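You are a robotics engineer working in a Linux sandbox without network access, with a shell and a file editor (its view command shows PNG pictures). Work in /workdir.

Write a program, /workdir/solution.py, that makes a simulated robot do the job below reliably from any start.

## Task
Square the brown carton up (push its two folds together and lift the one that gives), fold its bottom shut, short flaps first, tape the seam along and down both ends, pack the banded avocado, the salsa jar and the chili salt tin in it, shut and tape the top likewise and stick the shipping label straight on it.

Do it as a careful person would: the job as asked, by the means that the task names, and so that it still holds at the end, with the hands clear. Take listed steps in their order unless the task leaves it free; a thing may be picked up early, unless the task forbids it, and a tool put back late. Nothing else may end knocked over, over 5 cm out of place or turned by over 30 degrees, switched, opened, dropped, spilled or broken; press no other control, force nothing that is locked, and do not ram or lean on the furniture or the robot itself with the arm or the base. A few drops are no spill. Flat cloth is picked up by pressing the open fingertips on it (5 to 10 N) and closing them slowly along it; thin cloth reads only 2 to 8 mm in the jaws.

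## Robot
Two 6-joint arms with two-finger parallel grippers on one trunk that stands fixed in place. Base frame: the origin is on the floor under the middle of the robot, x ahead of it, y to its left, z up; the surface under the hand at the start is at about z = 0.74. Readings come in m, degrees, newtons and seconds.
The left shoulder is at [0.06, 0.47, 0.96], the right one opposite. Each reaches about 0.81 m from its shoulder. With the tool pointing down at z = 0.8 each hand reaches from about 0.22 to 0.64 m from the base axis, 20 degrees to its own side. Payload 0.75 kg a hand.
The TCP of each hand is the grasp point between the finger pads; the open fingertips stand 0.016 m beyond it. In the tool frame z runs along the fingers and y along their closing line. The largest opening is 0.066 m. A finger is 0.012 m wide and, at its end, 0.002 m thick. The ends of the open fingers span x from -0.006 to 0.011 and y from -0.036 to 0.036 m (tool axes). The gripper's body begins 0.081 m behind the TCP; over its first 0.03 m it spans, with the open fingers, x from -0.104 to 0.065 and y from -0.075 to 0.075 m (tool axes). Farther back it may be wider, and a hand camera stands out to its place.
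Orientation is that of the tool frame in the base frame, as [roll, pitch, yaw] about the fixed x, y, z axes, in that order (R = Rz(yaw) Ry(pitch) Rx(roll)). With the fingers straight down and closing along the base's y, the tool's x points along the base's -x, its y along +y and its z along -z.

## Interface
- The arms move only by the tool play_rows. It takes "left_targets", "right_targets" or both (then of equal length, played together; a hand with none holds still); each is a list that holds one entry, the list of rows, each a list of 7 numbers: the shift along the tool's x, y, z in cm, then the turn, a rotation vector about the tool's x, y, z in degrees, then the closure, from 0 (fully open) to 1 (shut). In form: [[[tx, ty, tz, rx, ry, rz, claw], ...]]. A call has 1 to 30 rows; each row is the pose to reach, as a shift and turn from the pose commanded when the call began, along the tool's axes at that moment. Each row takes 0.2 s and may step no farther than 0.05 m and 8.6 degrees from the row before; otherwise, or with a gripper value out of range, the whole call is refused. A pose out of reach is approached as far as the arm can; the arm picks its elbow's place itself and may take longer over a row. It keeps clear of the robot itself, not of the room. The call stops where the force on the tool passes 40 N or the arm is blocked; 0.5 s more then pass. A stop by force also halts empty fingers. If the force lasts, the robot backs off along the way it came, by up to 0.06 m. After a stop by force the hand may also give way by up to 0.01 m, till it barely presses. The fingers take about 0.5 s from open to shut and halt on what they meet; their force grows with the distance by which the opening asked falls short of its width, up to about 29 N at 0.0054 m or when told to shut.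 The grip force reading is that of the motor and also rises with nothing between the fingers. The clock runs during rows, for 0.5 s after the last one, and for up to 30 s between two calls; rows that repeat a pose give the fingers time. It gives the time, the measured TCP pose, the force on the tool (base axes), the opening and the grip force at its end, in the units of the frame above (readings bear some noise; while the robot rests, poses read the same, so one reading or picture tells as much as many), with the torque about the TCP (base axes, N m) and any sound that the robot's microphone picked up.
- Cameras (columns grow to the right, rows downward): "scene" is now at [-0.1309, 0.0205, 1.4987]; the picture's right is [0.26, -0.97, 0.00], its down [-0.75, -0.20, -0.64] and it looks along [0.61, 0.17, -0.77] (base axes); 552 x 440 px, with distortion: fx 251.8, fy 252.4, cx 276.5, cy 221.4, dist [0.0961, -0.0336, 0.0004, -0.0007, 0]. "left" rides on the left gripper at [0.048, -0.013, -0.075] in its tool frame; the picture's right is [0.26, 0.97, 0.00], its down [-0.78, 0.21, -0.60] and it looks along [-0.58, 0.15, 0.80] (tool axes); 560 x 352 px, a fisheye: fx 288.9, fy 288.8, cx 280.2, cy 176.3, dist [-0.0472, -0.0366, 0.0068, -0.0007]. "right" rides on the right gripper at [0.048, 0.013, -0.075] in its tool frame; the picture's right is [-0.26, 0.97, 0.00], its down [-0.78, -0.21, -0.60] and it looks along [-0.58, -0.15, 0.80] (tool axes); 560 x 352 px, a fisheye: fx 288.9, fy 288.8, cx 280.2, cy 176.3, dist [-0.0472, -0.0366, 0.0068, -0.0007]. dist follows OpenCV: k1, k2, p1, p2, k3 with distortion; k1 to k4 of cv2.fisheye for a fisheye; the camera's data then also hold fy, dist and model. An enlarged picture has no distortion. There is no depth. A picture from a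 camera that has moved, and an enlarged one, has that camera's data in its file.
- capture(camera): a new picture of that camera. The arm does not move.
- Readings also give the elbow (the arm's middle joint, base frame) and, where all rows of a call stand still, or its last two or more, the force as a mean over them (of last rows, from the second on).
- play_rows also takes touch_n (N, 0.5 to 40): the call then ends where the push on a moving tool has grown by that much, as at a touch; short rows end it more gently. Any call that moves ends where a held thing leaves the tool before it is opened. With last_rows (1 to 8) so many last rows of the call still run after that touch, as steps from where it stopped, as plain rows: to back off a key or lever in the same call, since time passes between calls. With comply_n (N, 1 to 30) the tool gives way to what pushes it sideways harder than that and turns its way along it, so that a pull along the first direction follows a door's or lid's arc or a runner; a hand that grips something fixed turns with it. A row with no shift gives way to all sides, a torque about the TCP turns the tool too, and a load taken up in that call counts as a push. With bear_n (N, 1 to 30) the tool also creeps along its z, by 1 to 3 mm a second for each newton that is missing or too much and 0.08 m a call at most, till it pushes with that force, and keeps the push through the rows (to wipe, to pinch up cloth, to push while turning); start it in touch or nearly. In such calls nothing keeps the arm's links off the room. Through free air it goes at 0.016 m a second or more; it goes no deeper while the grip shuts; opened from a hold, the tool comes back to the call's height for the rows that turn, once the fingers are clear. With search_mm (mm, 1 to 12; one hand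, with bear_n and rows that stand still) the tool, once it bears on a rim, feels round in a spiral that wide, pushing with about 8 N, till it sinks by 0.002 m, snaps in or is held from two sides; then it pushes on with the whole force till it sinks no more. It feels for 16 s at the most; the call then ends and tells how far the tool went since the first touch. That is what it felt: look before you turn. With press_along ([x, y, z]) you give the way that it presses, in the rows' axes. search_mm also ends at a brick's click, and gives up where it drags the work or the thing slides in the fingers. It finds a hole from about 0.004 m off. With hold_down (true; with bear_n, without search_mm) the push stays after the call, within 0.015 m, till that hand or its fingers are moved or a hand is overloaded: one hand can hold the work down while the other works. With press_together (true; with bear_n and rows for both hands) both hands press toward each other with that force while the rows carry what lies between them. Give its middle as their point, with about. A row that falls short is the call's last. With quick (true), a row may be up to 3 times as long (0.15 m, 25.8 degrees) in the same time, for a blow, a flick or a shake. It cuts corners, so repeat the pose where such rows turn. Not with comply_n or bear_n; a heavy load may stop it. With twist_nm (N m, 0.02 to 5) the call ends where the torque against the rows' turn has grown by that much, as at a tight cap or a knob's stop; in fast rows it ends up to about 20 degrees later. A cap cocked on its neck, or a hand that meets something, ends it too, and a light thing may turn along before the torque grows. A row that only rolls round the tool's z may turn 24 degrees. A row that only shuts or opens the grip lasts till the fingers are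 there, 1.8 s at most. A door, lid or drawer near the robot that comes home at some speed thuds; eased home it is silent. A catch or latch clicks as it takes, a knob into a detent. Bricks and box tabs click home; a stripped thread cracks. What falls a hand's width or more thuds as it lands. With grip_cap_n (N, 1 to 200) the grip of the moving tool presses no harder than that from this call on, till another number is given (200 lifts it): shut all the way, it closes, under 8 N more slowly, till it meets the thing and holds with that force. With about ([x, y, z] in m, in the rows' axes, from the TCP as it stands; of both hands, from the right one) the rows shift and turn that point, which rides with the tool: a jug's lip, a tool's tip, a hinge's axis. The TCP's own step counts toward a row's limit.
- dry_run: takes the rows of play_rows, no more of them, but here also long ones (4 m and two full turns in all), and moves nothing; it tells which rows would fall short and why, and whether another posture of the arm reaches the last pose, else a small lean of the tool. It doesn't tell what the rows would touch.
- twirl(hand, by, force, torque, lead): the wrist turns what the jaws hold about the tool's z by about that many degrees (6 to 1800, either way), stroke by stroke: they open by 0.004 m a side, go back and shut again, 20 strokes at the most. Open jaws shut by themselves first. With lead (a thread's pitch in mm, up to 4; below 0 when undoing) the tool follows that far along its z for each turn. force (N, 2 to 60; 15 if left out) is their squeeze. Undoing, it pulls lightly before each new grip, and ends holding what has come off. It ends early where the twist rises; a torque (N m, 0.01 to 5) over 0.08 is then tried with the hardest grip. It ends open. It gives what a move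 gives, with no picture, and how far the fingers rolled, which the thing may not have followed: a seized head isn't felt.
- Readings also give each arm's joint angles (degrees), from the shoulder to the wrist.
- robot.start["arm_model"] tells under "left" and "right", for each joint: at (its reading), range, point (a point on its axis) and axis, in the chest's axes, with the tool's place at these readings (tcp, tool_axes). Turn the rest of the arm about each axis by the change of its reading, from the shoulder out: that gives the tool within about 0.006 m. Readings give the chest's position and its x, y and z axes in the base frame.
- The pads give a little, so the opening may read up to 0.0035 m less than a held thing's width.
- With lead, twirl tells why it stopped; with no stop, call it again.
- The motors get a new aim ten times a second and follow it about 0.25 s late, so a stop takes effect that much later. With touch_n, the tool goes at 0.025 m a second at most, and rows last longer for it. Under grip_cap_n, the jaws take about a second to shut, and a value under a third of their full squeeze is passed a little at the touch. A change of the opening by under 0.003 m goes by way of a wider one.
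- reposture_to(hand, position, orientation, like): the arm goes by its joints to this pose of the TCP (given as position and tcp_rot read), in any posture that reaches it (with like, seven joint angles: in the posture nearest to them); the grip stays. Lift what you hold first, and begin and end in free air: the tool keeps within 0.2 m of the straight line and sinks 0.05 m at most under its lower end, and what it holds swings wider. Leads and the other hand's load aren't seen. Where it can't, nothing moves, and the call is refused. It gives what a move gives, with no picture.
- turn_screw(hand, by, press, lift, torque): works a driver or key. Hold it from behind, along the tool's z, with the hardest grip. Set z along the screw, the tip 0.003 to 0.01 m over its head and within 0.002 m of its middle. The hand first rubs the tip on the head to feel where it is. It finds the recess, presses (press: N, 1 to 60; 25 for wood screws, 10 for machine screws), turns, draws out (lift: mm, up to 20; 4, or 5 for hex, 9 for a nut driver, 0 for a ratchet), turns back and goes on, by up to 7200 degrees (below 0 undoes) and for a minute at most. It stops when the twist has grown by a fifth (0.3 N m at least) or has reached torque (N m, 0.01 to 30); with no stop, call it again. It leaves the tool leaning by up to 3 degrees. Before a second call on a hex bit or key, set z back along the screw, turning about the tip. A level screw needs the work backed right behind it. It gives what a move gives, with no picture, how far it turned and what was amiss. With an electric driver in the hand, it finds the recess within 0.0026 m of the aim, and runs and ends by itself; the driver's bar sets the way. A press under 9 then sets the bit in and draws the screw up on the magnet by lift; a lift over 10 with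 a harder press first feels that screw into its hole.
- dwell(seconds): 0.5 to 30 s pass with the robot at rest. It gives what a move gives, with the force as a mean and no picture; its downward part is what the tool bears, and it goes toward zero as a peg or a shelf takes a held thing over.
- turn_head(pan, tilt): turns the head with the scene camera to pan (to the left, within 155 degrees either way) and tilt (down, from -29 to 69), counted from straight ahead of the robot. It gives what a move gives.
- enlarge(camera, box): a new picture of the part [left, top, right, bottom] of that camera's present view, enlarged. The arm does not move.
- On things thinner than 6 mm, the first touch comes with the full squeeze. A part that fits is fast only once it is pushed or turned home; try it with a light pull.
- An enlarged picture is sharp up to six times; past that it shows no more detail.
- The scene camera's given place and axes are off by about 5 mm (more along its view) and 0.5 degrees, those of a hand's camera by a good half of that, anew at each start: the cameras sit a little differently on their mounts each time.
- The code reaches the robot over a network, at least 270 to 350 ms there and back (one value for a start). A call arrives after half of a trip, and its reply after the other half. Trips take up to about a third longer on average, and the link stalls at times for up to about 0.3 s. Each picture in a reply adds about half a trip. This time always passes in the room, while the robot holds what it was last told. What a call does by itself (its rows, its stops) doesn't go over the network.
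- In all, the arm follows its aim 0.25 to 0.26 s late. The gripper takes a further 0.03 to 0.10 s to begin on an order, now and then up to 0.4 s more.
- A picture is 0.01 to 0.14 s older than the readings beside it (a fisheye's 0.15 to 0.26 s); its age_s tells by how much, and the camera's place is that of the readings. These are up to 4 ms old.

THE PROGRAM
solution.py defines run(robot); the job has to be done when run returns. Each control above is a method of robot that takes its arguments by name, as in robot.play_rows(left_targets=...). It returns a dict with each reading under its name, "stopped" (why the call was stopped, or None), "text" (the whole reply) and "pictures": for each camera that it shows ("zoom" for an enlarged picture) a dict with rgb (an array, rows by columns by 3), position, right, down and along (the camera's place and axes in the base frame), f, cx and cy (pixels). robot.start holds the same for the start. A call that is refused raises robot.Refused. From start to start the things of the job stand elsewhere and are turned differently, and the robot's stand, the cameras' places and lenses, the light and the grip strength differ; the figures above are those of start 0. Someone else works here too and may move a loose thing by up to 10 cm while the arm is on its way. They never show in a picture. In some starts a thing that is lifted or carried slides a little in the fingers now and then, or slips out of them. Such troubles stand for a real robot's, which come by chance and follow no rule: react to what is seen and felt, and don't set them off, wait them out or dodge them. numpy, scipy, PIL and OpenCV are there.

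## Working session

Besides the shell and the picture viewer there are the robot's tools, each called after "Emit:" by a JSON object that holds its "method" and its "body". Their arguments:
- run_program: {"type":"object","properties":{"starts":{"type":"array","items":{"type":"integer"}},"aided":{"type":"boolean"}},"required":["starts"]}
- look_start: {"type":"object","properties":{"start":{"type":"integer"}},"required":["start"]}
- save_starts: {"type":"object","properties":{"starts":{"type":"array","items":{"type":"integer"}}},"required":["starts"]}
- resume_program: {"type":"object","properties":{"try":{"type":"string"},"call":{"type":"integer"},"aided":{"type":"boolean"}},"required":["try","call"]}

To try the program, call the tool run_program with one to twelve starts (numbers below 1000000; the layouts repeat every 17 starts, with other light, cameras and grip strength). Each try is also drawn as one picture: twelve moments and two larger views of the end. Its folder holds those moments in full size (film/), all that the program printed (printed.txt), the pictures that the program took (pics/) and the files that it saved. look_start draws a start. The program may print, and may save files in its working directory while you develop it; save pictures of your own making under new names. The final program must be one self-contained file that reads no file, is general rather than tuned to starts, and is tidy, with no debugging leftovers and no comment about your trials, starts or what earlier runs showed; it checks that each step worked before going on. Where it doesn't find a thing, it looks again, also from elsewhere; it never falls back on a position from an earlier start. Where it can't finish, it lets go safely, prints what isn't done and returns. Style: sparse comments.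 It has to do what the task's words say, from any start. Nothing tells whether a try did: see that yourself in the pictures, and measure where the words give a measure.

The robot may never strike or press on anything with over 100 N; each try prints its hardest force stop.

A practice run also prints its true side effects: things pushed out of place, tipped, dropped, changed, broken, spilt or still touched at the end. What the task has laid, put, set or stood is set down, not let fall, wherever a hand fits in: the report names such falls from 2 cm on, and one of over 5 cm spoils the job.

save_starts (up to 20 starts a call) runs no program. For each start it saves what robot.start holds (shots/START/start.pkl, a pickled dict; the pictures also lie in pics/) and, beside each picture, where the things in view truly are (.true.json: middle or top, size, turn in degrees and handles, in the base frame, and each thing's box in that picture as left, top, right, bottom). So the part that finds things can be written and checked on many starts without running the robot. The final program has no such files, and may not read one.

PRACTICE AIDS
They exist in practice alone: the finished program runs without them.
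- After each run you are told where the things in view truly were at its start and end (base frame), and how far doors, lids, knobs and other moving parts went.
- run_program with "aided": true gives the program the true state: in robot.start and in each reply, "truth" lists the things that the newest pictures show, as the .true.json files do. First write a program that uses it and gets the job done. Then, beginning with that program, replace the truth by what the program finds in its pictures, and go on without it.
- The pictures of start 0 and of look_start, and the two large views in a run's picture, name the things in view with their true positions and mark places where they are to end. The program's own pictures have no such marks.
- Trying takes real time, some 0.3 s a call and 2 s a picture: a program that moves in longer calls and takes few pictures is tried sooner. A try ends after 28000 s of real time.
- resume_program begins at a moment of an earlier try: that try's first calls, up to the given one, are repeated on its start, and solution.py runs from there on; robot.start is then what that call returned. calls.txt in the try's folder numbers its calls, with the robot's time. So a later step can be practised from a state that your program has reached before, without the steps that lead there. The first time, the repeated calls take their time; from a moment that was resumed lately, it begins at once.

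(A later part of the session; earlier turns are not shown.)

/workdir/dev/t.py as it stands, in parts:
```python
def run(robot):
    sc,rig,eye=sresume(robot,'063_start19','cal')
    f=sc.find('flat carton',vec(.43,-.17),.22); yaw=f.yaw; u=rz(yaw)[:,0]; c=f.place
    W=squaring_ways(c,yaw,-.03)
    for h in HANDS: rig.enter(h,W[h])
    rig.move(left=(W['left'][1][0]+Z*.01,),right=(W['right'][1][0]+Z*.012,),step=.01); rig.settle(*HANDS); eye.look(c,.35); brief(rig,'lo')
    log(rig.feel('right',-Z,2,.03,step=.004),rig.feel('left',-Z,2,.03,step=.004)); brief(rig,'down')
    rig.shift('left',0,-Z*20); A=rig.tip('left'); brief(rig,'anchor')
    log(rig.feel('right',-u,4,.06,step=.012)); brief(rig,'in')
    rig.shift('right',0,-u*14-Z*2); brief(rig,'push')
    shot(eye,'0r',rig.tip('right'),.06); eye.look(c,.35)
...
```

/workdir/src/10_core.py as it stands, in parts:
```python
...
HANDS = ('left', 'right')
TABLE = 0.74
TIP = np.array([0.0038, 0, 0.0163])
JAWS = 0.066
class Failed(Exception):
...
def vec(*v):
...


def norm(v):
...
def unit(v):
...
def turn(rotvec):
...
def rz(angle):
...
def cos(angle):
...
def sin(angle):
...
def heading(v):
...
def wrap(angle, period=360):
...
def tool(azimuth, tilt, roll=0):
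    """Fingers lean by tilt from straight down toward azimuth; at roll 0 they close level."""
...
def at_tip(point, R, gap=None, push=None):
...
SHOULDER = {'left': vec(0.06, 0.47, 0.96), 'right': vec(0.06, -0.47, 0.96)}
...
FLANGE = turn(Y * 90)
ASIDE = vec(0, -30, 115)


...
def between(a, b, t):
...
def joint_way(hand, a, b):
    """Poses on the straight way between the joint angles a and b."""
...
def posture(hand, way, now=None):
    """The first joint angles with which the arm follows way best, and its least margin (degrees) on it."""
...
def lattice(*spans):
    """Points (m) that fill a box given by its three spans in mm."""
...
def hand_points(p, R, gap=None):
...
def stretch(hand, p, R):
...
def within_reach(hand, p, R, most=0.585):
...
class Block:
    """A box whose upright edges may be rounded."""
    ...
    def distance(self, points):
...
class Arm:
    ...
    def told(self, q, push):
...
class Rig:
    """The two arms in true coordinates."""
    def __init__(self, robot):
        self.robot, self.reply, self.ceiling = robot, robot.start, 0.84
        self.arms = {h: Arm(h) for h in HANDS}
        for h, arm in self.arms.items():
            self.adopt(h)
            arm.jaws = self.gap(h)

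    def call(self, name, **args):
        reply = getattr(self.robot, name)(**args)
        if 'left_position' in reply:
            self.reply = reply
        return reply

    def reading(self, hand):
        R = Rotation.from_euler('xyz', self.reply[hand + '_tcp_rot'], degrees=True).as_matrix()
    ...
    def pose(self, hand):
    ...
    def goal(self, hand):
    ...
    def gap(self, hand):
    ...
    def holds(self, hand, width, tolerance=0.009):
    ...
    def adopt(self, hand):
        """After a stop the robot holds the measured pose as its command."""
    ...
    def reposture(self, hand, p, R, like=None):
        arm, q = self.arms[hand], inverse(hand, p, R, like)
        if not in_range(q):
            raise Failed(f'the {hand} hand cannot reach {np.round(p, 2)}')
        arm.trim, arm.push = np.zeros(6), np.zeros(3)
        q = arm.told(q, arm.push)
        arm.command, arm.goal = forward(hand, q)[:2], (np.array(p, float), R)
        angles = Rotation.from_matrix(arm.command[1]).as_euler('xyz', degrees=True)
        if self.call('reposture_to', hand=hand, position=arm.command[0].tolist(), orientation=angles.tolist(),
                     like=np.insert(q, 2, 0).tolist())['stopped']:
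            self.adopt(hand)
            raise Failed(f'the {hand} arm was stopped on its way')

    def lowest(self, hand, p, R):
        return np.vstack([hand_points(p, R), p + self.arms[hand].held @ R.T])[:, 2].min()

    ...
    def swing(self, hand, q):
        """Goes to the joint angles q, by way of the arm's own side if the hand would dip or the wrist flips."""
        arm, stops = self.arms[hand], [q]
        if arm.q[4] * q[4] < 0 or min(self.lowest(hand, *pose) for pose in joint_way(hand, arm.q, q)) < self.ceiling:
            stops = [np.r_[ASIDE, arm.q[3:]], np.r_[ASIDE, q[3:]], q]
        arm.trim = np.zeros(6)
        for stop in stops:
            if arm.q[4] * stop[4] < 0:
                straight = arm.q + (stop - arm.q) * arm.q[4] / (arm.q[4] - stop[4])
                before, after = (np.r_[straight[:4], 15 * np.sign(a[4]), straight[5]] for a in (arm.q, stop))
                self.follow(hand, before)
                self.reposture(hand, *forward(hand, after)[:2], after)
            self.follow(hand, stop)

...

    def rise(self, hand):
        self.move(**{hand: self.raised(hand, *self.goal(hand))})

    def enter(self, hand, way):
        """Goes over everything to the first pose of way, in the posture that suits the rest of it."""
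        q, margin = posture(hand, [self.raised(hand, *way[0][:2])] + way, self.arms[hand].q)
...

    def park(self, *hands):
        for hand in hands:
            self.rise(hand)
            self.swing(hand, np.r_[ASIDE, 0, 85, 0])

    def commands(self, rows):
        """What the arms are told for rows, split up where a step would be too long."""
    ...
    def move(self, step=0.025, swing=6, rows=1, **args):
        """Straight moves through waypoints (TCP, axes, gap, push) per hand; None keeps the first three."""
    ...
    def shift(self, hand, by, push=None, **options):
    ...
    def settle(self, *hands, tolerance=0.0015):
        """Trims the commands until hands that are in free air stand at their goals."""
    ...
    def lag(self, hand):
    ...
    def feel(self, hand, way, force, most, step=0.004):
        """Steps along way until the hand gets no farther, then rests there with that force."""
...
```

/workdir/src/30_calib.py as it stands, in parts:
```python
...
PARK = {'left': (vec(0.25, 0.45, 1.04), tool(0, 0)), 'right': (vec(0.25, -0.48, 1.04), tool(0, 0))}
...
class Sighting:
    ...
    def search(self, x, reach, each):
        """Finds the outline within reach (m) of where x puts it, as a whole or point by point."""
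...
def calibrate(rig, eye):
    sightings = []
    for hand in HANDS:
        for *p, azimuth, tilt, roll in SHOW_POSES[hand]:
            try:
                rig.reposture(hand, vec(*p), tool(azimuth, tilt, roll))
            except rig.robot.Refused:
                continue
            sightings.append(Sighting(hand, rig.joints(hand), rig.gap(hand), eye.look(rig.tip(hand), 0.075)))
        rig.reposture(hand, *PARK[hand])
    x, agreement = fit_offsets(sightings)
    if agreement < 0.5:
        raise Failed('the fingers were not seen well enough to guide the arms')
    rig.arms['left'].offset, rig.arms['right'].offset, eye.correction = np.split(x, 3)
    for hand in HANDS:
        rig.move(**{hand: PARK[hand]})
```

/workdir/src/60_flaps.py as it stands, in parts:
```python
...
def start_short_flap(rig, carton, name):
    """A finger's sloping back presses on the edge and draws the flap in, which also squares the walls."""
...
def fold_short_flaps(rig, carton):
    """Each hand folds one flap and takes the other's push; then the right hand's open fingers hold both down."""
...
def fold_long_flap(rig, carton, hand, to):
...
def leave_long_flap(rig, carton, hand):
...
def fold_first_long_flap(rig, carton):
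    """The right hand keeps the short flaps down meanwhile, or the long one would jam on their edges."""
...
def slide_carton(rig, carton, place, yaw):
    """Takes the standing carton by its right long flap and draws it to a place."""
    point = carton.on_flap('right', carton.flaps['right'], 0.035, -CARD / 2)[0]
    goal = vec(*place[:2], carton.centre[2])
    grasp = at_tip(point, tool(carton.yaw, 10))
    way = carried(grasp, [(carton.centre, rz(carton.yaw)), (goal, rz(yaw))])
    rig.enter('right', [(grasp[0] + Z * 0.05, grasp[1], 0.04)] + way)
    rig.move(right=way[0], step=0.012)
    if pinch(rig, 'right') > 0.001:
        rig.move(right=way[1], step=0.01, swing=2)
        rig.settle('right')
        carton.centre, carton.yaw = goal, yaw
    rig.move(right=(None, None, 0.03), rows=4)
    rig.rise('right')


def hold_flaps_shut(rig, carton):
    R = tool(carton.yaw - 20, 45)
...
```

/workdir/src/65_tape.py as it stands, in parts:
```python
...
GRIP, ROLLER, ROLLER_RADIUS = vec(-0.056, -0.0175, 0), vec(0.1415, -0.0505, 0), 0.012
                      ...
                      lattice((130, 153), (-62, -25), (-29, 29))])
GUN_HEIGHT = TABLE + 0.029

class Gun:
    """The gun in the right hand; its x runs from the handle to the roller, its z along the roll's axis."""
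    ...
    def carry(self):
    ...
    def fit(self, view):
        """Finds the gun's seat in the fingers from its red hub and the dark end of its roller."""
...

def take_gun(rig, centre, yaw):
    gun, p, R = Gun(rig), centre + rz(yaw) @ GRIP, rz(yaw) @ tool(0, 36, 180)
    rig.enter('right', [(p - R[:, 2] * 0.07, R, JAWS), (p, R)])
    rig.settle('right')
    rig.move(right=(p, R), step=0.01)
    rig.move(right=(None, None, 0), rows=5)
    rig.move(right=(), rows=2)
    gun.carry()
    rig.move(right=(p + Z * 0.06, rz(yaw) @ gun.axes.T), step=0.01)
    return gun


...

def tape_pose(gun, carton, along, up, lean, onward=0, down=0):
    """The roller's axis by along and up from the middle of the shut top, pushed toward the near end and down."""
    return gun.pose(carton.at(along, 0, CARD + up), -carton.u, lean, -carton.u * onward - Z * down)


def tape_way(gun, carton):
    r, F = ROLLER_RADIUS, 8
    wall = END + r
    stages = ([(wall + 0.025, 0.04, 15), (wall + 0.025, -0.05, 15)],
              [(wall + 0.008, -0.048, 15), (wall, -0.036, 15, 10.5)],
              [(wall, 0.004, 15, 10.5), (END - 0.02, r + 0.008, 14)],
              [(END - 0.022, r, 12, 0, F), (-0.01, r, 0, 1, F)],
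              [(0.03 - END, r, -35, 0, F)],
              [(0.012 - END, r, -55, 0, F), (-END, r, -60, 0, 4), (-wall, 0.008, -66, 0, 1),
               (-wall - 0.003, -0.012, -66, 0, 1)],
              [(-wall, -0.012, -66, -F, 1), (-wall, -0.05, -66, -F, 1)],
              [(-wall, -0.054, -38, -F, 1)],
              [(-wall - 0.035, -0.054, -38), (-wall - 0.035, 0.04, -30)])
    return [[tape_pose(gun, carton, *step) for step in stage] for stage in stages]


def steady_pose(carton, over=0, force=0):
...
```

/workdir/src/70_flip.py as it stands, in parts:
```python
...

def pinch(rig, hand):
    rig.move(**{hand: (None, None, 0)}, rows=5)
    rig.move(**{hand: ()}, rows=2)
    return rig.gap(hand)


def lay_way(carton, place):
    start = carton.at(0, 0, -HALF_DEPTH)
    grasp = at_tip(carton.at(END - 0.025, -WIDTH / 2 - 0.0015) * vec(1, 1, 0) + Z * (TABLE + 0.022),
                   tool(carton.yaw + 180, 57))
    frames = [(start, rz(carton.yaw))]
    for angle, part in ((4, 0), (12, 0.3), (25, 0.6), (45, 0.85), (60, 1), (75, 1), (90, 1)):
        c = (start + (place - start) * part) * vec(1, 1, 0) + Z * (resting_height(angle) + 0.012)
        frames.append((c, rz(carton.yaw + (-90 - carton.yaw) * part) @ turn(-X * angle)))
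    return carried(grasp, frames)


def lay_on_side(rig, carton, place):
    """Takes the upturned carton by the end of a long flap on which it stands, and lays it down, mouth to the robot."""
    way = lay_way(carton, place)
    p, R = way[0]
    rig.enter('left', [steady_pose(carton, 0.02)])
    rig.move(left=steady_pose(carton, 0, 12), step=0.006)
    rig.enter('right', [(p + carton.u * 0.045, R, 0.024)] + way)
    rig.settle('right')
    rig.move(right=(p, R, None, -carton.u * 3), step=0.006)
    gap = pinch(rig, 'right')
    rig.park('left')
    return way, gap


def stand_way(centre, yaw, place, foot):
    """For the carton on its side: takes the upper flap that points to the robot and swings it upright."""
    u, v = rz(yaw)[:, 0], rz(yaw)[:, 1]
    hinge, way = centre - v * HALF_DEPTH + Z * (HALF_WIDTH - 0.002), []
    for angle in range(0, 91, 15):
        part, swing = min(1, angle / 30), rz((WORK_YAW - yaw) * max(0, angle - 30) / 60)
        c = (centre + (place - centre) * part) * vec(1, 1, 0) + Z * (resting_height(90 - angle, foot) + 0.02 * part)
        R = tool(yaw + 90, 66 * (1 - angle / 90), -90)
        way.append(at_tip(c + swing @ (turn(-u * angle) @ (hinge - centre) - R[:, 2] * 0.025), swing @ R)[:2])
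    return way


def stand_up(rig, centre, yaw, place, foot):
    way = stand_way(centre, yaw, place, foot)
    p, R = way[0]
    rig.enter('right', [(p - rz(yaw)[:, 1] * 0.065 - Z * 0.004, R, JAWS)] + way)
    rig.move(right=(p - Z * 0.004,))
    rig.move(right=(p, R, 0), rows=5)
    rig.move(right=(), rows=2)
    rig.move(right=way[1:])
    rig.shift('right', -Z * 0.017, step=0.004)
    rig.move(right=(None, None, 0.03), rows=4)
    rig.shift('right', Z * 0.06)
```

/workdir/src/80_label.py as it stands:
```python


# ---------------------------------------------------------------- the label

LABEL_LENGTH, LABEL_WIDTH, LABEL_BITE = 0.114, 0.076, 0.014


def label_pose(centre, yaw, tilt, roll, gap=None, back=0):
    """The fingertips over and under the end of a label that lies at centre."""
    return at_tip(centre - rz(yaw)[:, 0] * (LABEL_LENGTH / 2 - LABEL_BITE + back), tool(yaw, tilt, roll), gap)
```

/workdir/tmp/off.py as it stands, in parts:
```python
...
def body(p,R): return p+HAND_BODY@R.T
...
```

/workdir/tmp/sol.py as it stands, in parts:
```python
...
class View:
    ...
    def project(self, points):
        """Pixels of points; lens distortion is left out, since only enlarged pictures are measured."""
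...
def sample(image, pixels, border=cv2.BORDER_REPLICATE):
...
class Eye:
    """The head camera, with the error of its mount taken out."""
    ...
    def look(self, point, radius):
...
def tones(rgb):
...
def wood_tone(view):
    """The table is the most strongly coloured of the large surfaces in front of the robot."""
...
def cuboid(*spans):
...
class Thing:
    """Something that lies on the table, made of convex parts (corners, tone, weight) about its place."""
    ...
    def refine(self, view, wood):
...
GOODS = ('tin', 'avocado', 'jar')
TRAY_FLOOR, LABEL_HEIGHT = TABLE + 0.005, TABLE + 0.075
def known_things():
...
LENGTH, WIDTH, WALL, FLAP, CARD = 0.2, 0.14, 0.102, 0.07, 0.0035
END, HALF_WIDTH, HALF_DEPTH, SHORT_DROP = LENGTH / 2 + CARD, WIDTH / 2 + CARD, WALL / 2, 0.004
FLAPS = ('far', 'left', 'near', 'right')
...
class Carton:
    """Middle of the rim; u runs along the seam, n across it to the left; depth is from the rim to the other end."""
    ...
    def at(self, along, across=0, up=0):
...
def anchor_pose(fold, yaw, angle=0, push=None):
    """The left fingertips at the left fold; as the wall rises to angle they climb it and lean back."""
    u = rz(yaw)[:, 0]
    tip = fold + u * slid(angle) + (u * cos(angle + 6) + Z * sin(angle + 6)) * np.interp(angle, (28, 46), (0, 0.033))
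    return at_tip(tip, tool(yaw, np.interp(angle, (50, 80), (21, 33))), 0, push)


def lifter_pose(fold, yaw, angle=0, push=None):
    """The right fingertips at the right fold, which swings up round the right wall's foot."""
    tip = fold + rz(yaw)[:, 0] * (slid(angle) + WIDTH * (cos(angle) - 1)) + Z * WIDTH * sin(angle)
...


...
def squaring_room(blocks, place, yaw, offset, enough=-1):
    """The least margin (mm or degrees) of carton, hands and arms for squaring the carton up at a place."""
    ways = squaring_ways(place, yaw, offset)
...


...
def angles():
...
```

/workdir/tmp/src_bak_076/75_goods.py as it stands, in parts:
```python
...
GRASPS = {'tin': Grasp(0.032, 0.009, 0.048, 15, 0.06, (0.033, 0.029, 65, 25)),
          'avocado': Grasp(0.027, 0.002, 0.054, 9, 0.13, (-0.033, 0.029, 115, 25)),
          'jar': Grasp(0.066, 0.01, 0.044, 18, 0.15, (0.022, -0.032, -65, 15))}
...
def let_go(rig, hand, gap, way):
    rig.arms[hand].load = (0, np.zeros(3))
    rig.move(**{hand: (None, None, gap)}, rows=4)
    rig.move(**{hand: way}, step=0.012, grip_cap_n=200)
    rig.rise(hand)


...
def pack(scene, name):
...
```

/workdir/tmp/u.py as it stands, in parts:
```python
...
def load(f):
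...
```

```bash
cd /workdir; python3 - <<'E'
import re
p='src/10_core.py'; s=open(p).read()
s=s.replace("""        self.robot, self.reply, self.ceiling = robot, robot.start, 0.84
""","""        self.robot, self.reply, self.sounds = robot, robot.start, []
        self.ceiling, self.side = CEILING, -0.68
""")
s=s.replace("""TABLE = 0.74
""","""TABLE, CEILING = 0.74, 0.84
""")
s=s.replace("""            self.reply = reply
        return reply
""","""            self.reply = reply
        self.sounds += (reply.get('heard') or '').split(', ')
        return reply
""")
old=s[s.index("    def lowest(self"):s.index("        arm.trim = np.zeros(6)\n        for stop in stops")]
new='''    def body(self, hand, way):
        """Points of the hand and of what it holds, in all the poses of way."""
        return np.vstack([np.vstack([hand_points(*pose[:3]), pose[0] + self.arms[hand].held @ pose[1].T]) for pose in way])

    def raised(self, hand, p, R):
        """The pose lifted until the hand is over everything on the table, and drawn in where that is out of reach."""
        lift = self.ceiling + 0.015 - self.body(hand, [(p, R)])[:, 2].min()
        return within_reach(hand, p + Z * max(0, lift), R, 0.596)

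    def swing(self, hand, q):
        """Goes to the joint angles q, by way of the arm's own side if the hand would dip or the wrist flips."""
        arm = self.arms[hand]

        def room(stops):
            points = self.body(hand, [pose for a, b in zip([arm.q] + stops, stops) for pose in joint_way(hand, a, b)])
            return min(0, points[:, 2].min() - self.ceiling, points[:, 1].min() - self.side)

        detours = [[np.r_[ASIDE + X * waist, wrist] for wrist in (arm.q[3:], q[3:])] + [q] for waist in (0, 20, 40)]
        stops = max([[q]] * int(arm.q[4] * q[4] > 0) + detours, key=room)
'''
s=s.replace(old,new)
s=s.replace("""        if self.call('reposture_to', hand=hand, position=arm.command[0].tolist(), orientation=angles.tolist(),
                     like=np.insert(q, 2, 0).tolist())['stopped']:
            self.adopt(hand)
            raise Failed(f'the {hand} arm was stopped on its way')
""","""        try:
            trouble = self.call('reposture_to', hand=hand, position=arm.command[0].tolist(), orientation=angles.tolist(),
                                like=np.insert(q, 2, 0).tolist())['stopped']
        except self.robot.Refused as refusal:
            arm.command, arm.goal, arm.q = before
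            raise Failed(f'the {hand} arm found no way ({refusal})')
        if trouble:
            self.adopt(hand)
            raise Failed(f'the {hand} arm was stopped on its way')
""")
s=s.replace("""        arm.trim, arm.push = np.zeros(6), np.zeros(3)
        q = arm.told(q, arm.push)
""","""        before, arm.trim, arm.push = (arm.command, arm.goal, arm.q), np.zeros(6), np.zeros(3)
        q = arm.told(q, arm.push)
""")
s=s.replace("""    def park(self, *hands):
        for hand in hands:
            self.rise(hand)
            self.swing(hand, np.r_[ASIDE, 0, 85, 0])
""","""    def park(self, *hands):
        for hand in hands:
            if np.abs(self.arms[hand].q - PARKED).max() > 1:
                self.rise(hand)
                self.swing(hand, PARKED)
""")
s=s.replace("""ASIDE = vec(0, -30, 115)
""","""ASIDE, PARKED = vec(0, -30, 115), vec(0, -30, 115, 0, 85, 0)
""")
s=s.replace("""    def rise(self, hand):
        self.move(**{hand: self.raised(hand, *self.goal(hand))})
""","""    def rise(self, hand):
        p, R = self.raised(hand, *self.goal(hand))
        if norm(p - self.goal(hand)[0]) > 0.001 or self.arms[hand].push.any():
            self.move(**{hand: (p, R)})
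""")
s+='''
    def pinch(self, hand):
        self.move(**{hand: (None, None, 0)}, rows=5)
        self.move(**{hand: ()}, rows=2)
        return self.gap(hand)

    def release(self, hand, gap=JAWS):
        arm = self.arms[hand]
        arm.load, arm.lever, arm.held = (0, np.zeros(3)), TIP, np.zeros((0, 3))
        self.move(**{hand: (None, None, gap)}, rows=4)
'''
open(p,'w').write(s)
p='src/30_calib.py'; s=open(p).read()
s=s.replace("except rig.robot.Refused:","except Failed:")
open(p,'w').write(s)
E
cat > src/50_scene.py <<'E'


# ---------------------------------------------------------------- what is where

WORK_X, WORK_YAW = 0.41, -30
PLATFORM = Block(vec(-0.1, 0, 0.415), np.eye(3), (0.6, 2, 0.83))
LEAFLET = Block(vec(0.73, -0.3, 0.85), np.eye(3), (0.2, 0.8, 0.3))
TABLE_TOP = Block(vec(0.5, 0, TABLE - 0.1), np.eye(3), (1, 2, 0.2))


class Scene:
    def __init__(self, rig, eye):
        self.rig, self.eye, self.things, self.carton = rig, eye, known_things(), None
        self.wood = wood_tone(eye.look(vec(WORK_X, -0.17, TABLE), 0.5))
        self.work = self.gun_home = None

    def floor(self, place):
        return TRAY_FLOOR if self.things['tray'].blocks()[0].distance(vec(*place[:2], TRAY_FLOOR)) < 0 else TABLE

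    def look_for(self, name, near, reach):
        """Whether the thing shows within reach of near; only then is its known place changed."""
        thing = copy.copy(self.things[name])
        thing.search(self.eye.look(vec(*near[:2], thing.height), 0.85 * reach + thing.radius), self.wood, near, reach)
        if thing.score < 0.25:
            return False
        if name in GOODS:
            thing.height = self.floor(thing.place) + GRASPS[name].rest
        thing.refine(self.eye.look(thing.place, thing.radius + 0.04), self.wood)
        if thing.score < (0.3 if name == 'tray' else 0.45):
            return False
        self.things[name] = thing
        return True

    def find(self, name, near=None, reach=0.12):
        """Looks again with the arms out of the way and over a wider field if the thing does not show."""
        near = self.things[name].place if near is None else near
        if not self.look_for(name, near, reach):
            self.rig.park(*(h for h in HANDS if not self.rig.arms[h].load[0]))
            if not (self.look_for(name, near, reach) or self.look_for(name, near, reach + 0.15)):
                raise Failed(f'the {name} was not found')
        return self.things[name]

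    def table_end(self):
        """How far to the right the wood goes on; a wall may stand beyond."""
        points = lattice((300, 420), (-620, -880), (1000 * TABLE,) * 2).reshape(-1, 9, 3)
        view = self.eye.look(points.mean((0, 1)), 0.2)
        redness = np.sort(sample(tones(view.rgb)[..., 1], view.project(points), cv2.BORDER_CONSTANT), 1)[:, -3]
        return points[np.argmax(np.r_[redness[:-1] < self.wood[1] - 0.06, True]), 0, 1]

    def survey(self):
        self.rig.side = self.table_end() + 0.01
        self.find('tray', vec(0.42, 0.15), 0.25)
        for name in GOODS:
            self.find(name, self.things['tray'].place, 0.15)
        self.find('label', vec(0.55, 0.1), 0.25)
        self.find('tape gun', vec(0.45, -0.45), 0.22)
        self.find('flat carton', vec(0.43, -0.17), 0.22)

    def moved(self, name, by=0.005):
        before = self.things[name]
        self.look_for(name, before.place, 0.12)
        now = self.things[name]
        return norm(now.place - before.place) > by or abs(wrap(now.yaw - before.yaw, now.period)) > 7

    def expect(self, carton):
        self.carton = carton
        block = carton.block()
        self.rig.ceiling = max(CEILING, (block.centre + np.abs(block.axes) @ block.half)[2] + 0.012)
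        return carton

    def measure(self, reach=0.015, skew=2):
        """Fits the carton to a new picture, over a wider field if it is not where it was expected."""
        before = self.carton
        for reach in (reach, 0.035, 0.06):
            carton = copy.copy(before)
            carton.fit(self.eye.look(before.block().centre, 0.14 + 2 * reach), reach, skew)
            if carton.score > 0.4:
                before.__dict__.update(carton.__dict__)
                return self.expect(before)
            skew = 5
        raise Failed('the carton was not found')

    def obstacles(self, *but):
        things = [thing for name, thing in self.things.items() if name not in but and thing.place is not None]
        beyond = Block(vec(0.5, self.rig.side - 0.1, 1), np.eye(3), (2, 0.2, 2))
        blocks = [block for thing in things for block in thing.blocks()] + [PLATFORM, LEAFLET, beyond]
        return blocks + [self.carton.block()] if self.carton and 'carton' not in but else blocks


def clearance(points, blocks):
    return min(block.distance(points).min() for block in blocks)


def ease(hand, way):
    """How far (degrees or mm, whichever is less) the arm stays from its limits on way."""
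    slack = 1000 * (0.6 - max(stretch(hand, *pose[:2]) for pose in way))
    return slack if slack < 0 else min(slack, posture(hand, way)[1])


def work_room(scene, place, *but):
    """Distance from the carton, standing at place, to the nearest other thing."""
    walls = lattice((-104, 104), (-74, 74), (20, 20)) @ rz(WORK_YAW).T + place + Z * TABLE
    return clearance(walls, scene.obstacles('carton', 'flat carton', *but))


def work_place(scene):
    """The place for the standing carton that suits both arms best and leaves room beside the tray and the feeder."""
    places = [vec(WORK_X, y, 0) for y in np.arange(-0.16, -0.221, -0.01)]
    return max(places, key=lambda place: min(0.03, work_room(scene, place, 'tape gun')))
E
cat > src/55_square.py <<'E'


# ---------------------------------------------------------------- the flat carton

FOLD, FLAT_WIDTH, FLAT_TOP = 0.17, 0.12, TABLE + 0.011
FLAT_RIM = np.array([p for p in lattice((-170, 170), (-120, 120), (0, 0)) if abs(p[0]) > 0.169 or abs(p[1]) > 0.119])
ANCHOR_GAP, SLIDE = 0.014, 0.04


def slid(angle):
    return np.interp(angle, (50, 80), (0, SLIDE))


def anchor_pose(fold, yaw, angle=0, push=None):
    """The left fingertips at the left fold; as the wall rises to angle they climb it and lean back."""
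    u = rz(yaw)[:, 0]
    tip = fold + u * slid(angle) + (u * cos(angle + 6) + Z * sin(angle + 6)) * np.interp(angle, (34, 52), (0, 0.033))
    return at_tip(tip, tool(yaw, np.interp(angle, (52, 80), (21, 33))), 0, push)


def lifter_pose(fold, yaw, angle=0, push=None):
    """The right fingertips at the right fold, which swings up round the right wall's foot."""
    tip = fold + rz(yaw)[:, 0] * (slid(angle) + WIDTH * (cos(angle) - 1)) + Z * WIDTH * sin(angle)
    return at_tip(tip, tool(yaw + 180, 35, 90), 0.011, push)


def squaring_ways(place, yaw, offset):
    left, right = (vec(*place[:2], TABLE + 0.003) + rz(yaw) @ vec(s * (FOLD + ANCHOR_GAP), offset, 0) for s in (-1, 1))
    return {'left': [anchor_pose(left + Z * 0.05, yaw)] + [anchor_pose(left, yaw, a) for a in (0, 50, 65, 90)],
            'right': [lifter_pose(right + Z * 0.05, yaw)] + [lifter_pose(right, yaw, a) for a in (0, 30, 60, 90, 125)]}


def lying_centre(place, yaw):
    return vec(*place[:2], TABLE + HALF_WIDTH) + rz(yaw)[:, 0] * (SLIDE + LENGTH / 2 - FOLD)


def squaring_room(blocks, work, place, yaw, offset, enough):
    """The least margin (mm or degrees) of carton, hands and arms for squaring the carton up at a place."""
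    ways, room = squaring_ways(place, yaw, offset), 99
    leaning = lattice((0, 140), (-120, 120), (0, 0)) @ turn(-Y * 128).T + X * (SLIDE - FOLD - CARD) - Z * 0.01
    for test in (lambda: 1000 * clearance(place + np.vstack([FLAT_RIM, leaning]) @ rz(yaw).T, blocks) - 5,
                 lambda: 1000 * clearance(np.vstack([hand_points(*pose[:3]) for pose in ways['left']]), blocks),
                 lambda: 1000 * clearance(np.vstack([hand_points(*pose[:3]) for pose in ways['right'][:3]]), blocks),
                 lambda: ease('left', ways['left']), lambda: ease('right', ways['right']),
                 lambda: ease('right', stand_way(lying_centre(place, yaw), yaw, work, HALF_DEPTH + FLAP))):
        room = min(room, test())
        if room < enough:
            break
    return room


def plan_squaring(scene, ample):
    """The nearest place with ample room for squaring up, or else the best one, as (room, place, offset of the hands)."""
    flat, blocks, best = scene.things['flat carton'], scene.obstacles('flat carton'), (-20, None, 0)
    grid = [vec(x, y, flat.height) for x in np.arange(0.35, 0.52, 0.01) for y in np.arange(-0.36, 0, 0.01)]
    for place in [flat.place] + sorted(grid, key=lambda place: norm(place - flat.place)):
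        for offset in (0, -0.03, 0.03):
            room = squaring_room(blocks, scene.work, place, flat.yaw, offset, best[0])
            if room > best[0]:
                best = room, place, offset
        if best[0] > ample:
            break
    return best


def fingertip_axes(way, azimuth):
    """The most upright right hand that can take its fingertips along way."""
    return max((tool(azimuth, tilt) for tilt in (10, 20, 30, 40, 50)),
               key=lambda R: min(12, ease('right', [at_tip(point, R) for point in way])))


def stroke(rig, by, push):
    """Moves the right fingertips against a drag, and makes up for what the soft arm falls behind."""
    end = rig.pose('right')[0] + by
    for _ in range(4):
        rest = (end - rig.pose('right')[0]) * vec(1, 1, 0)
        if norm(rest) < 0.002 or not rig.shift('right', rest, push, step=0.008):
            break
    rig.shift('right', -rig.lag('right') * vec(1, 1, 0), push)


def drag_flat(scene, to):
    rig = scene.rig
    start, end = (vec(*place[:2], FLAT_TOP) for place in (scene.things['flat carton'].place, to))
    R = fingertip_axes([start, end], heading(start - SHOULDER['right']))
    rig.enter('right', [at_tip(start + Z * 0.014, R, 0), at_tip(end, R)])
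    if rig.feel('right', -Z, 6, 0.04):
        stroke(rig, end - start, -Z * 6)
    rig.shift('right', Z * 0.03, step=0.008)
    scene.things['flat carton'].place = vec(*to[:2], scene.things['flat carton'].height)
    rig.park('right')


def place_flat(scene):
    """Makes room for squaring the carton up, and tells where along its folds the hands are to work."""
    ample = 9
    for _ in range(6):
        flat = scene.find('flat carton')
        room, place, offset = plan_squaring(scene, ample)
        if (room < ample or work_room(scene, scene.work) < 0.03) and gun_aside(scene) is not None:
            put_gun_down(scene, fetch_gun(scene), *gun_aside(scene))
            scene.rig.park('right')
        elif place is None:
            break
        elif norm(place - flat.place) < 0.004:
            return offset
        else:
            drag_flat(scene, place)
            ample = min(ample, room) - 3
    raise Failed('there is no room to square the carton up')


def lift_fold(rig, folds, yaw, angles, force, step):
    """The right hand pushes its fold toward the left one and lifts it; the left hand takes the push."""
    u, left, right = rz(yaw)[:, 0], [], []
    for angle in angles:
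        wall, push = u * cos(angle) + Z * sin(angle), force * np.interp(angle, (15, 45, 90), (1, 0.8, 0.5))
        on = np.interp(angle, (24, 38), (0, 1))
        left.append(anchor_pose(folds[0], yaw, angle, u * 0.9 * push * on - Z * (20 - 18 * on)))
        right.append(lifter_pose(folds[1], yaw, angle,
                                 -unit(u * LENGTH + wall * WIDTH) * push - wall * np.interp(angle, (6, 15), (0, 2))))
    return rig.move(left=left, right=right, step=step)


def overbend(rig, fold, yaw):
    """The right hand alone holds the carton down and leans it past square, so that it stays open."""
    u = rz(yaw)[:, 0]
    rig.move(right=lifter_pose(fold, yaw, 92, -Z * 14 - u * 5), rows=3)
    rig.move(left=[(rig.goal('left')[0] - u * back + Z * up,) for back, up in ((0.012, 0.005), (0.05, 0.12))])
    rig.park('left')
    rig.move(right=[lifter_pose(fold, yaw, a, turn(np.cross(u, Z) * a) @ (Z * 5 - u * np.interp(a, (90, 130), (14, 6))))
                    for a in (100, 110, 120, 128)], step=0.008)
    rig.move(right=[lifter_pose(fold + Z * 0.002, yaw, a) for a in range(120, 79, -10)], step=0.008)
    rig.shift('right', u * 0.03 + Z * 0.05)


def open_flat(scene, offset, force):
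    """Tells whether the fold gave."""
    rig, flat = scene.rig, scene.things['flat carton']
    ways, u = squaring_ways(flat.place, flat.yaw, offset), rz(flat.yaw)[:, 0]
    for hand in HANDS:
        rig.enter(hand, ways[hand])
    if scene.moved('flat carton', 0.012):
        return False
    rig.move(**{hand: (ways[hand][1][0] + Z * 0.01,) for hand in HANDS}, step=0.01)
    rig.settle(*HANDS)
    for hand in HANDS:
        rig.feel(hand, -Z, 2, 0.03)
    rig.shift('left', 0, -Z * 20)
    rig.feel('right', -u, 4, 0.06, step=0.012)
    rig.shift('right', 0, -u * force - Z * 2)
    folds = rig.tip('left'), rig.goal('right')[0] + rig.goal('right')[1] @ TIP - u * (rig.lag('right') @ u)
    lift_fold(rig, folds, flat.yaw, (0, 2, 4, 8), force, 0.003)
    lift_fold(rig, folds, flat.yaw, (18, 26, 34), force, 0.008)
    if not -0.009 < rig.lag('right') @ u < 0.016:
        rig.move(right=[(rig.pose('right')[0],), (ways['right'][1][0] + Z * 0.015,)], step=0.008)
        return False
    lift_fold(rig, folds, flat.yaw, (40, 46, 52, 60, 68, 76, 84, 90), force, 0.008)
    scene.expect(Carton(lying_centre(folds[0] + u * (FOLD + 0.005) - rz(flat.yaw)[:, 1] * offset, flat.yaw)
                        - rz(flat.yaw)[:, 1] * HALF_DEPTH, flat.yaw, WALL + FLAP, lying=True)).skew = -7
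    overbend(rig, folds[1], flat.yaw)
    return True


def square_up(scene):
    scene.work = work_place(scene)
    for force in (14, 14, 17, 17, 20):
        opened = open_flat(scene, place_flat(scene), force)
        scene.rig.park(*HANDS)
        if opened:
            scene.things['flat carton'].place = None
            scene.measure(0.02, 5)
            return
    raise Failed('the fold did not give')
E
python3 - <<'E'
p='/workdir/src/60_flaps.py'; s=open(p).read()
s=s.replace("pinch(rig, 'right')","rig.pinch('right')")
s=s.replace("""    rig.move(right=(None, None, 0.03), rows=4)
    rig.rise('right')


def hold""","""    rig.release('right', 0.03)
    rig.park('right')


def hold""")
s+='''

def fold_flaps(scene):
    """Short flaps first; all four spring half way back until they are held and taped."""
    rig, carton = scene.rig, scene.carton
    for _ in range(3):
        fold_short_flaps(rig, carton)
        fold_first_long_flap(rig, carton)
        rig.park(*HANDS)
        if scene.measure().flaps['left'] > 30:
            break
    for _ in range(3):
        if carton.flaps['left'] > 30 > carton.flaps['right']:
            fold_long_flap(rig, carton, 'right', 90)
            leave_long_flap(rig, carton, 'right')
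            rig.park('right')
            scene.measure()
    if min(carton.flaps.values()) < 30:
        raise Failed('the flaps did not stay folded')


def fold_bottom(scene):
    for name in ('far', 'near'):
        start_short_flap(scene.rig, scene.carton, name)
        scene.rig.park('right')
        scene.carton.flaps[name], scene.carton.skew = 20, scene.carton.skew * 0.7
        scene.measure(0.015, 4)
    fold_flaps(scene)


def fold_top(scene):
    for _ in range(3):
        carton = scene.measure()
        if norm((carton.centre - scene.work)[:2]) < 0.02 and abs(carton.yaw - WORK_YAW) < 7:
            break
        slide_carton(scene.rig, carton, scene.work, WORK_YAW)
    fold_flaps(scene)
'''
open(p,'w').write(s)

p='/workdir/src/65_tape.py'; s=open(p).read()
a=s.index("def take_gun("); b=s.index("def tape_pose(")
s=s[:a]+'''def fetch_gun(scene):
    rig = scene.rig
    for _ in range(5):
        lying, gun = scene.find('tape gun'), Gun(rig)
        p, R = lying.place + rz(lying.yaw) @ GRIP, rz(lying.yaw) @ tool(0, 36, 180)
        rig.enter('right', [(p - R[:, 2] * 0.07, R, JAWS), (p, R)])
        if not scene.moved('tape gun', 0.012):
            rig.settle('right')
            rig.move(right=(p, R), step=0.01)
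            if abs(rig.pinch('right') - HANDLE) < 0.005:
                gun.carry()
                rig.move(right=(p + Z * 0.06, rz(lying.yaw) @ gun.axes.T), step=0.01)
                if rig.holds('right', HANDLE, 0.005):
                    scene.gun_home = scene.gun_home or (lying.place, lying.yaw)
                    scene.gun = gun
                    return gun
            rig.release('right')
            rig.shift('right', -R[:, 2] * 0.07)
        rig.park('right')
    raise Failed('the tape gun could not be picked up')


def put_gun_down(scene, gun, centre, yaw):
    rig, lying = scene.rig, scene.things['tape gun']
    p, R = centre - rz(yaw) @ gun.axes.T @ gun.origin, rz(yaw) @ tool(0, 38, 180)
    rig.enter('right', [(p + Z * 0.07, rz(yaw) @ gun.axes.T), (p, R)])
    rig.move(right=(p + Z * 0.02, R), step=0.008)
    rig.arms['right'].load = (0, np.zeros(3))
    rig.move(right=(p, R, None, -Z), step=0.004)
    rig.release('right')
    lying.place, lying.yaw, scene.gun = centre, yaw, None
    rig.shift('right', -R[:, 2] * 0.07)
    rig.rise('right')


def gun_aside(scene):
    """Place and yaw for the gun well out of the way, or None if it is no nearer than that."""
    place = vec(0.44, max(scene.rig.side + 0.115, -0.64), GUN_HEIGHT)
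    return (place, 5) if scene.things['tape gun'].place[1] > place[1] + 0.025 else None


'''+s[b:]
s=s.replace("GUN_HEIGHT = TABLE + 0.029","GUN_HEIGHT, HANDLE = TABLE + 0.029, 0.0215")
s=s.replace("def tape_way(gun, carton):\n    r, F = ROLLER_RADIUS, 8\n    wall = END + r\n","def tape_way(gun, carton):\n    r, F, leg = ROLLER_RADIUS, 8, np.interp(carton.depth, (WALL, WALL + FLAP), (0.05, 0.058))\n    wall = END + r\n")
s=s.replace("(-wall, -0.05, -66, -F, 1)]","(-wall, -leg, -66, -F, 1)]").replace("[(-wall, -0.054, -38, -F, 1)]","[(-wall, -leg - 0.004, -38, -F, 1)]").replace("[(-wall - 0.035, -0.054, -38)","[(-wall - 0.035, -leg - 0.004, -38)")
s+='''

def sight_gun(scene, gun):
    """Shows the upright gun to the head camera, since it settles in the fingers as it turns."""
    rig, carton = scene.rig, scene.carton
    show = gun.pose(carton.at(0.104, -0.16) * vec(1, 1, 0) + Z * 0.89, rz(carton.yaw + 140)[:, 0], 0)
    rig.enter('right', [show] + sum(tape_way(gun, carton), []))
    for _ in range(2):
        p, R = rig.pose('right')
        seen = gun.fit(scene.eye.look(p + R @ (gun.origin + gun.axes @ X * 0.03), 0.13)) > 0.6
        gun.carry()
        if seen and rig.holds('right', HANDLE, 0.005):
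            return True
    return False


def run_tape(rig, gun, carton):
    """Up the far end, along the seam and down the near end; tells whether tape was heard to run all the way."""
    way, ran = tape_way(gun, carton), []
    hold_flaps_shut(rig, carton)
    rig.move(right=rig.raised('right', *rig.goal('right')))
    for k, stage in enumerate(way):
        if k == 4:
            p = rig.goal('left')[0]
            rig.move(left=[(p + Z * 0.03,), (p + Z * 0.04 + carton.n * 0.2,)])
        rig.sounds = []
        rig.move(right=stage, step=0.02 if k in (0, 8) else 0.008, swing=4)
        ran.append('rip' in rig.sounds)
        if k == 4:
            p, R, *_ = steady_pose(carton, 0.025)
            rig.move(left=[(p - R[:, 2] * vec(0.12, 0.12, 0) + Z * 0.02, R, 0), (p, R)])
            rig.move(left=steady_pose(carton, 0, 20), step=0.006)
    rig.shift('left', Z * 0.05)
    rig.park('left')
    return ran[2] and ran[3] and ran[6]


def tape_shows(scene):
    """Whether the tape shows all along the seam and down the near end."""
    carton = scene.carton
    view = scene.eye.look(carton.at(-0.02, 0, -0.02), 0.14)
    points = [carton.at(along, 0, CARD) for along in np.linspace(-0.09, 0.09, 7)] + [carton.at(-END, 0, -0.018)]
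    across = np.linspace(-0.015, 0.015, 7)[:, None] * carton.n
    seen = sample(tones(view.rgb), view.project(np.array(points)[:, None] + across)) - scene.wood
    return (np.median(seen[..., 1], 1) > 0.04).all()


def tape_seam(scene, rest):
    """rest gives the place and yaw at which the gun is laid down afterwards."""
    rig, carton = scene.rig, scene.carton
    for _ in range(3):
        gun = fetch_gun(scene)
        ran = sight_gun(scene, gun) and run_tape(rig, gun, carton)
        if rig.holds('right', HANDLE, 0.005):
            put_gun_down(scene, gun, *rest())
        else:
            rig.release('right')
        rig.park('right')
        if tape_shows(scene):
            carton.flaps = dict.fromkeys(FLAPS, 90)
        scene.measure()
        if ran and tape_shows(scene):
            return
    raise Failed('the tape did not take')


def tape_bottom(scene):
    gun = scene.things['tape gun']
    rest = gun.place[1] > -0.5 and gun_aside(scene) or (gun.place, gun.yaw)
    tape_seam(scene, lambda: rest)


def tape_top(scene):
    tape_seam(scene, lambda: scene.gun_home)
'''
open(p,'w').write(s)

p='/workdir/src/70_flip.py'; s=open(p).read()
a=s.index("def pinch("); b=s.index("def lay_way(")
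s=s[:a]+s[b:]
a=s.index("def lay_on_side("); b=s.index("def stand_way(")
s=s[:a]+'''def lay_on_side(scene, place):
    """Takes the upturned carton by the end of a long flap on which it stands, and lays it down, mouth to the robot."""
    rig, carton = scene.rig, scene.carton
    for _ in range(3):
        way = lay_way(carton, place)
        p, R = way[0]
        rig.enter('left', [steady_pose(carton, 0.02)])
        rig.move(left=steady_pose(carton, 0, 12), step=0.006)
        rig.enter('right', [(p + carton.u * 0.045, R, 0.024)] + way)
        rig.settle('right')
        rig.move(right=(p, R, None, -carton.u * 3), step=0.006)
        held = rig.pinch('right') > 0.001
        rig.park('left')
        if held:
            rig.move(right=way[1:], step=0.015, swing=4)
            rig.shift('right', -Z * 0.012, step=0.004)
            rig.release('right', 0.02)
            rig.shift('right', -Y * 0.05, step=0.01)
            scene.expect(Carton(vec(place[0] - HALF_DEPTH - FLAP * 0, place[1], TABLE + HALF_WIDTH), -90, WALL, lying=True))
            rig.park('right')
            return scene.measure(0.025)
        rig.release('right', 0.024)
        rig.shift('right', carton.u * 0.06)
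        rig.park('right')
        scene.measure()
    raise Failed('the carton could not be taken by its flap')


'''.replace(" - FLAP * 0","")+s[b:]
a=s.index("def stand_up(")
s=s[:a]+'''def stand_up(scene, place):
    """Stands the lying carton up at a place, with the end that faced the robot on top."""
    rig = scene.rig
    for _ in range(3):
        carton = scene.carton
        way = stand_way(carton.centre + carton.n * HALF_DEPTH, carton.yaw, place, carton.depth - HALF_DEPTH)
        p, R = way[0]
        rig.enter('right', [(p - carton.n * 0.065 - Z * 0.004, R, JAWS)] + way)
        rig.move(right=(p - Z * 0.004,))
        rig.move(right=(p, R, 0), rows=5)
        rig.move(right=(), rows=2)
        if rig.gap('right') > 0.001:
            rig.move(right=way[1:])
            rig.shift('right', -Z * 0.014, step=0.004)
            rig.release('right', 0.03)
            scene.expect(Carton(place + Z * (TABLE + carton.depth), WORK_YAW, carton.depth)).skew = 1.5 * carton.skew
            rig.park('right')
            return scene.measure(0.02, 5)
        rig.release('right')
        rig.shift('right', -carton.n * 0.065)
        rig.park('right')
        scene.measure(0.025, 4)
    raise Failed('the carton could not be stood up')


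def turn_bottom_up(scene):
    stand_up(scene, scene.work)


def turn_over(scene):
    """Leaves the carton on its taped bottom, far enough from the tray for the right hand to work in between."""
    lay_on_side(scene, scene.work - Y * 0.02)
    stand_up(scene, vec(WORK_X, min(scene.work[1], scene.things['tray'].place[1] - 0.36), 0))
'''
open(p,'w').write(s)

p='/workdir/src/75_goods.py'; s=open(p).read()
s=s.replace("""    rig.arms[hand].load = (0, np.zeros(3))
    rig.move(**{hand: (None, None, gap)}, rows=4)
""","""    rig.release(hand, gap)
""")
s+='''

def pack_goods(scene):
    for name in GOODS:
        pack(scene, name)
    scene.rig.park('right')
'''
open(p,'w').write(s)
p='/workdir/src/50_scene.py'; s=open(p).read()
s=s.replace("self.work = self.gun_home = None","self.work = self.gun = self.gun_home = None")
open(p,'w').write(s)
E
cat >> src/80_label.py <<'E'


def laying_way(carton, roll):
    """The hanging label's free end touches first; then the fingers swing down round it."""
    end = carton.at(LABEL_LENGTH / 2, LABEL_ACROSS, CARD)
    arc = ((39, 0.092, 0.03), (39, 0.092, 0.012), (36, 0.092, 0), (25, 0.093, 0), (13, 0.094, 0), (3, 0.094, 0))
    return [at_tip(end + (Z * sin(a) - carton.u * cos(a)) * r + Z * over, tool(carton.yaw, 63, roll)) for a, r, over in arc]


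def take_label(scene):
    """Pinches the end that stands out of the feeder and draws the label off; gives the hand's roll."""
    rig = scene.rig
    for _ in range(4):
        label = scene.find('label')
        ways = {roll: [label_pose(label.place + Z * 0.01, label.yaw, 65, roll, 0.024, 0.04),
                       label_pose(label.place, label.yaw, 65, roll)] + laying_way(scene.carton, roll) for roll in (-90, 90)}
        roll = max(ways, key=lambda roll: ease('left', ways[roll]))
        rig.enter('left', ways[roll])
        rig.settle('left')
        rig.move(left=ways[roll][1], step=0.008)
        rig.settle('left')
        rig.pinch('left')
        p, back = rig.goal('left')[0], -rz(label.yaw)[:, 0]
        rig.move(left=[(p + back * b + Z * up,) for b, up in ((0.02, 0.005), (0.06, 0.015), (0.1, 0.035), (0.1, 0.085))],
                 step=0.008)
        if not scene.look_for('label', label.place, 0.03):
            return roll
        rig.park('left')
    raise Failed('the label could not be taken from the feeder')


def stick_label(scene):
    rig, carton = scene.rig, scene.measure()
    way, R = laying_way(carton, take_label(scene)), tool(carton.yaw + 110, 30)
    rig.move(left=[(vec(*rig.goal('left')[0][:2], way[0][0][2]),)] + way[:2], step=0.02)
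    rig.settle('left')
    rig.move(left=way[2:], step=0.005)
    rig.enter('right', [at_tip(carton.at(along, LABEL_ACROSS, 0.02), R, 0) for along in (0, 0.05, -0.05)])
    rig.settle('right')
    rig.feel('right', -Z, 5, 0.04)
    p = rig.goal('right')[0]

    def wipe(*stops):
        rig.move(right=[(p + carton.u * along + Z * up, None, None, -Z * 5 * (up == 0)) for along, up in stops], step=0.008)

    wipe((0.045, 0), (0.045, 0.012), (0, 0.012), (0, 0))
    rig.move(left=(rig.goal('left')[0] + Z * 0.003, None, 0.008), rows=4)
    rig.shift('left', -carton.u * 0.036, step=0.004)
    rig.shift('left', Z * 0.05 - carton.u * 0.03)
    rig.park('left')
    wipe((-0.05, 0), (-0.05, 0.02))
    rig.park('right')
    carton = scene.measure()
    label = Thing('label', carton.centre[2] + CARD, [(cuboid((-57, 57), (-38, 38), (0,)), 'white', 1)], 180)
    label.search(scene.eye.look(carton.centre, 0.15), scene.wood, carton.centre, 0.05)
    if label.score < 0.4 or abs(wrap(label.yaw - carton.yaw, 180)) > 15:
        raise Failed('the label does not lie straight on the carton')
E
sed -i 's/^LABEL_LENGTH, LABEL_WIDTH, LABEL_BITE = .*/LABEL_LENGTH, LABEL_BITE, LABEL_ACROSS = 0.114, 0.014, 0.022/' src/80_label.py
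cat > src/90_job.py <<'E'


# ---------------------------------------------------------------- the job

STEPS = (('squaring the carton up', square_up), ('turning its bottom up', turn_bottom_up),
         ('folding the bottom', fold_bottom), ('taping the bottom', tape_bottom), ('turning the carton over', turn_over),
         ('packing the goods', pack_goods), ('folding the top', fold_top), ('taping the top', tape_top),
         ('sticking the label on', stick_label))


def set_up(robot):
    rig = Rig(robot)
    for hand in HANDS:
        rig.reposture(hand, *PARK[hand])
    eye = Eye(rig)
    calibrate(rig, eye)
    scene = Scene(rig, eye)
    scene.survey()
    return scene


def stand_down(scene):
    """Lays the gun back and takes the hands clear, as far as that can still be done."""
    rig = scene.rig
    for action in (lambda: rig.park('left'), lambda: scene.gun and put_gun_down(scene, scene.gun, *scene.gun_home),
                   lambda: rig.release('right'), lambda: rig.park('right')):
        try:
            action()
        except (Failed, rig.robot.Refused) as trouble:
            print('While letting go:', trouble)


def run(robot):
    scene, done = None, 0
    try:
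        scene = set_up(robot)
        for _, step in STEPS:
            step(scene)
            done += 1
    except (Failed, robot.Refused) as trouble:
        print(f'Stopped, since {trouble}. Not done:', ', '.join(name for name, _ in STEPS[done:]))
        if scene:
            stand_down(scene)
E
```

```text
(no output)
```

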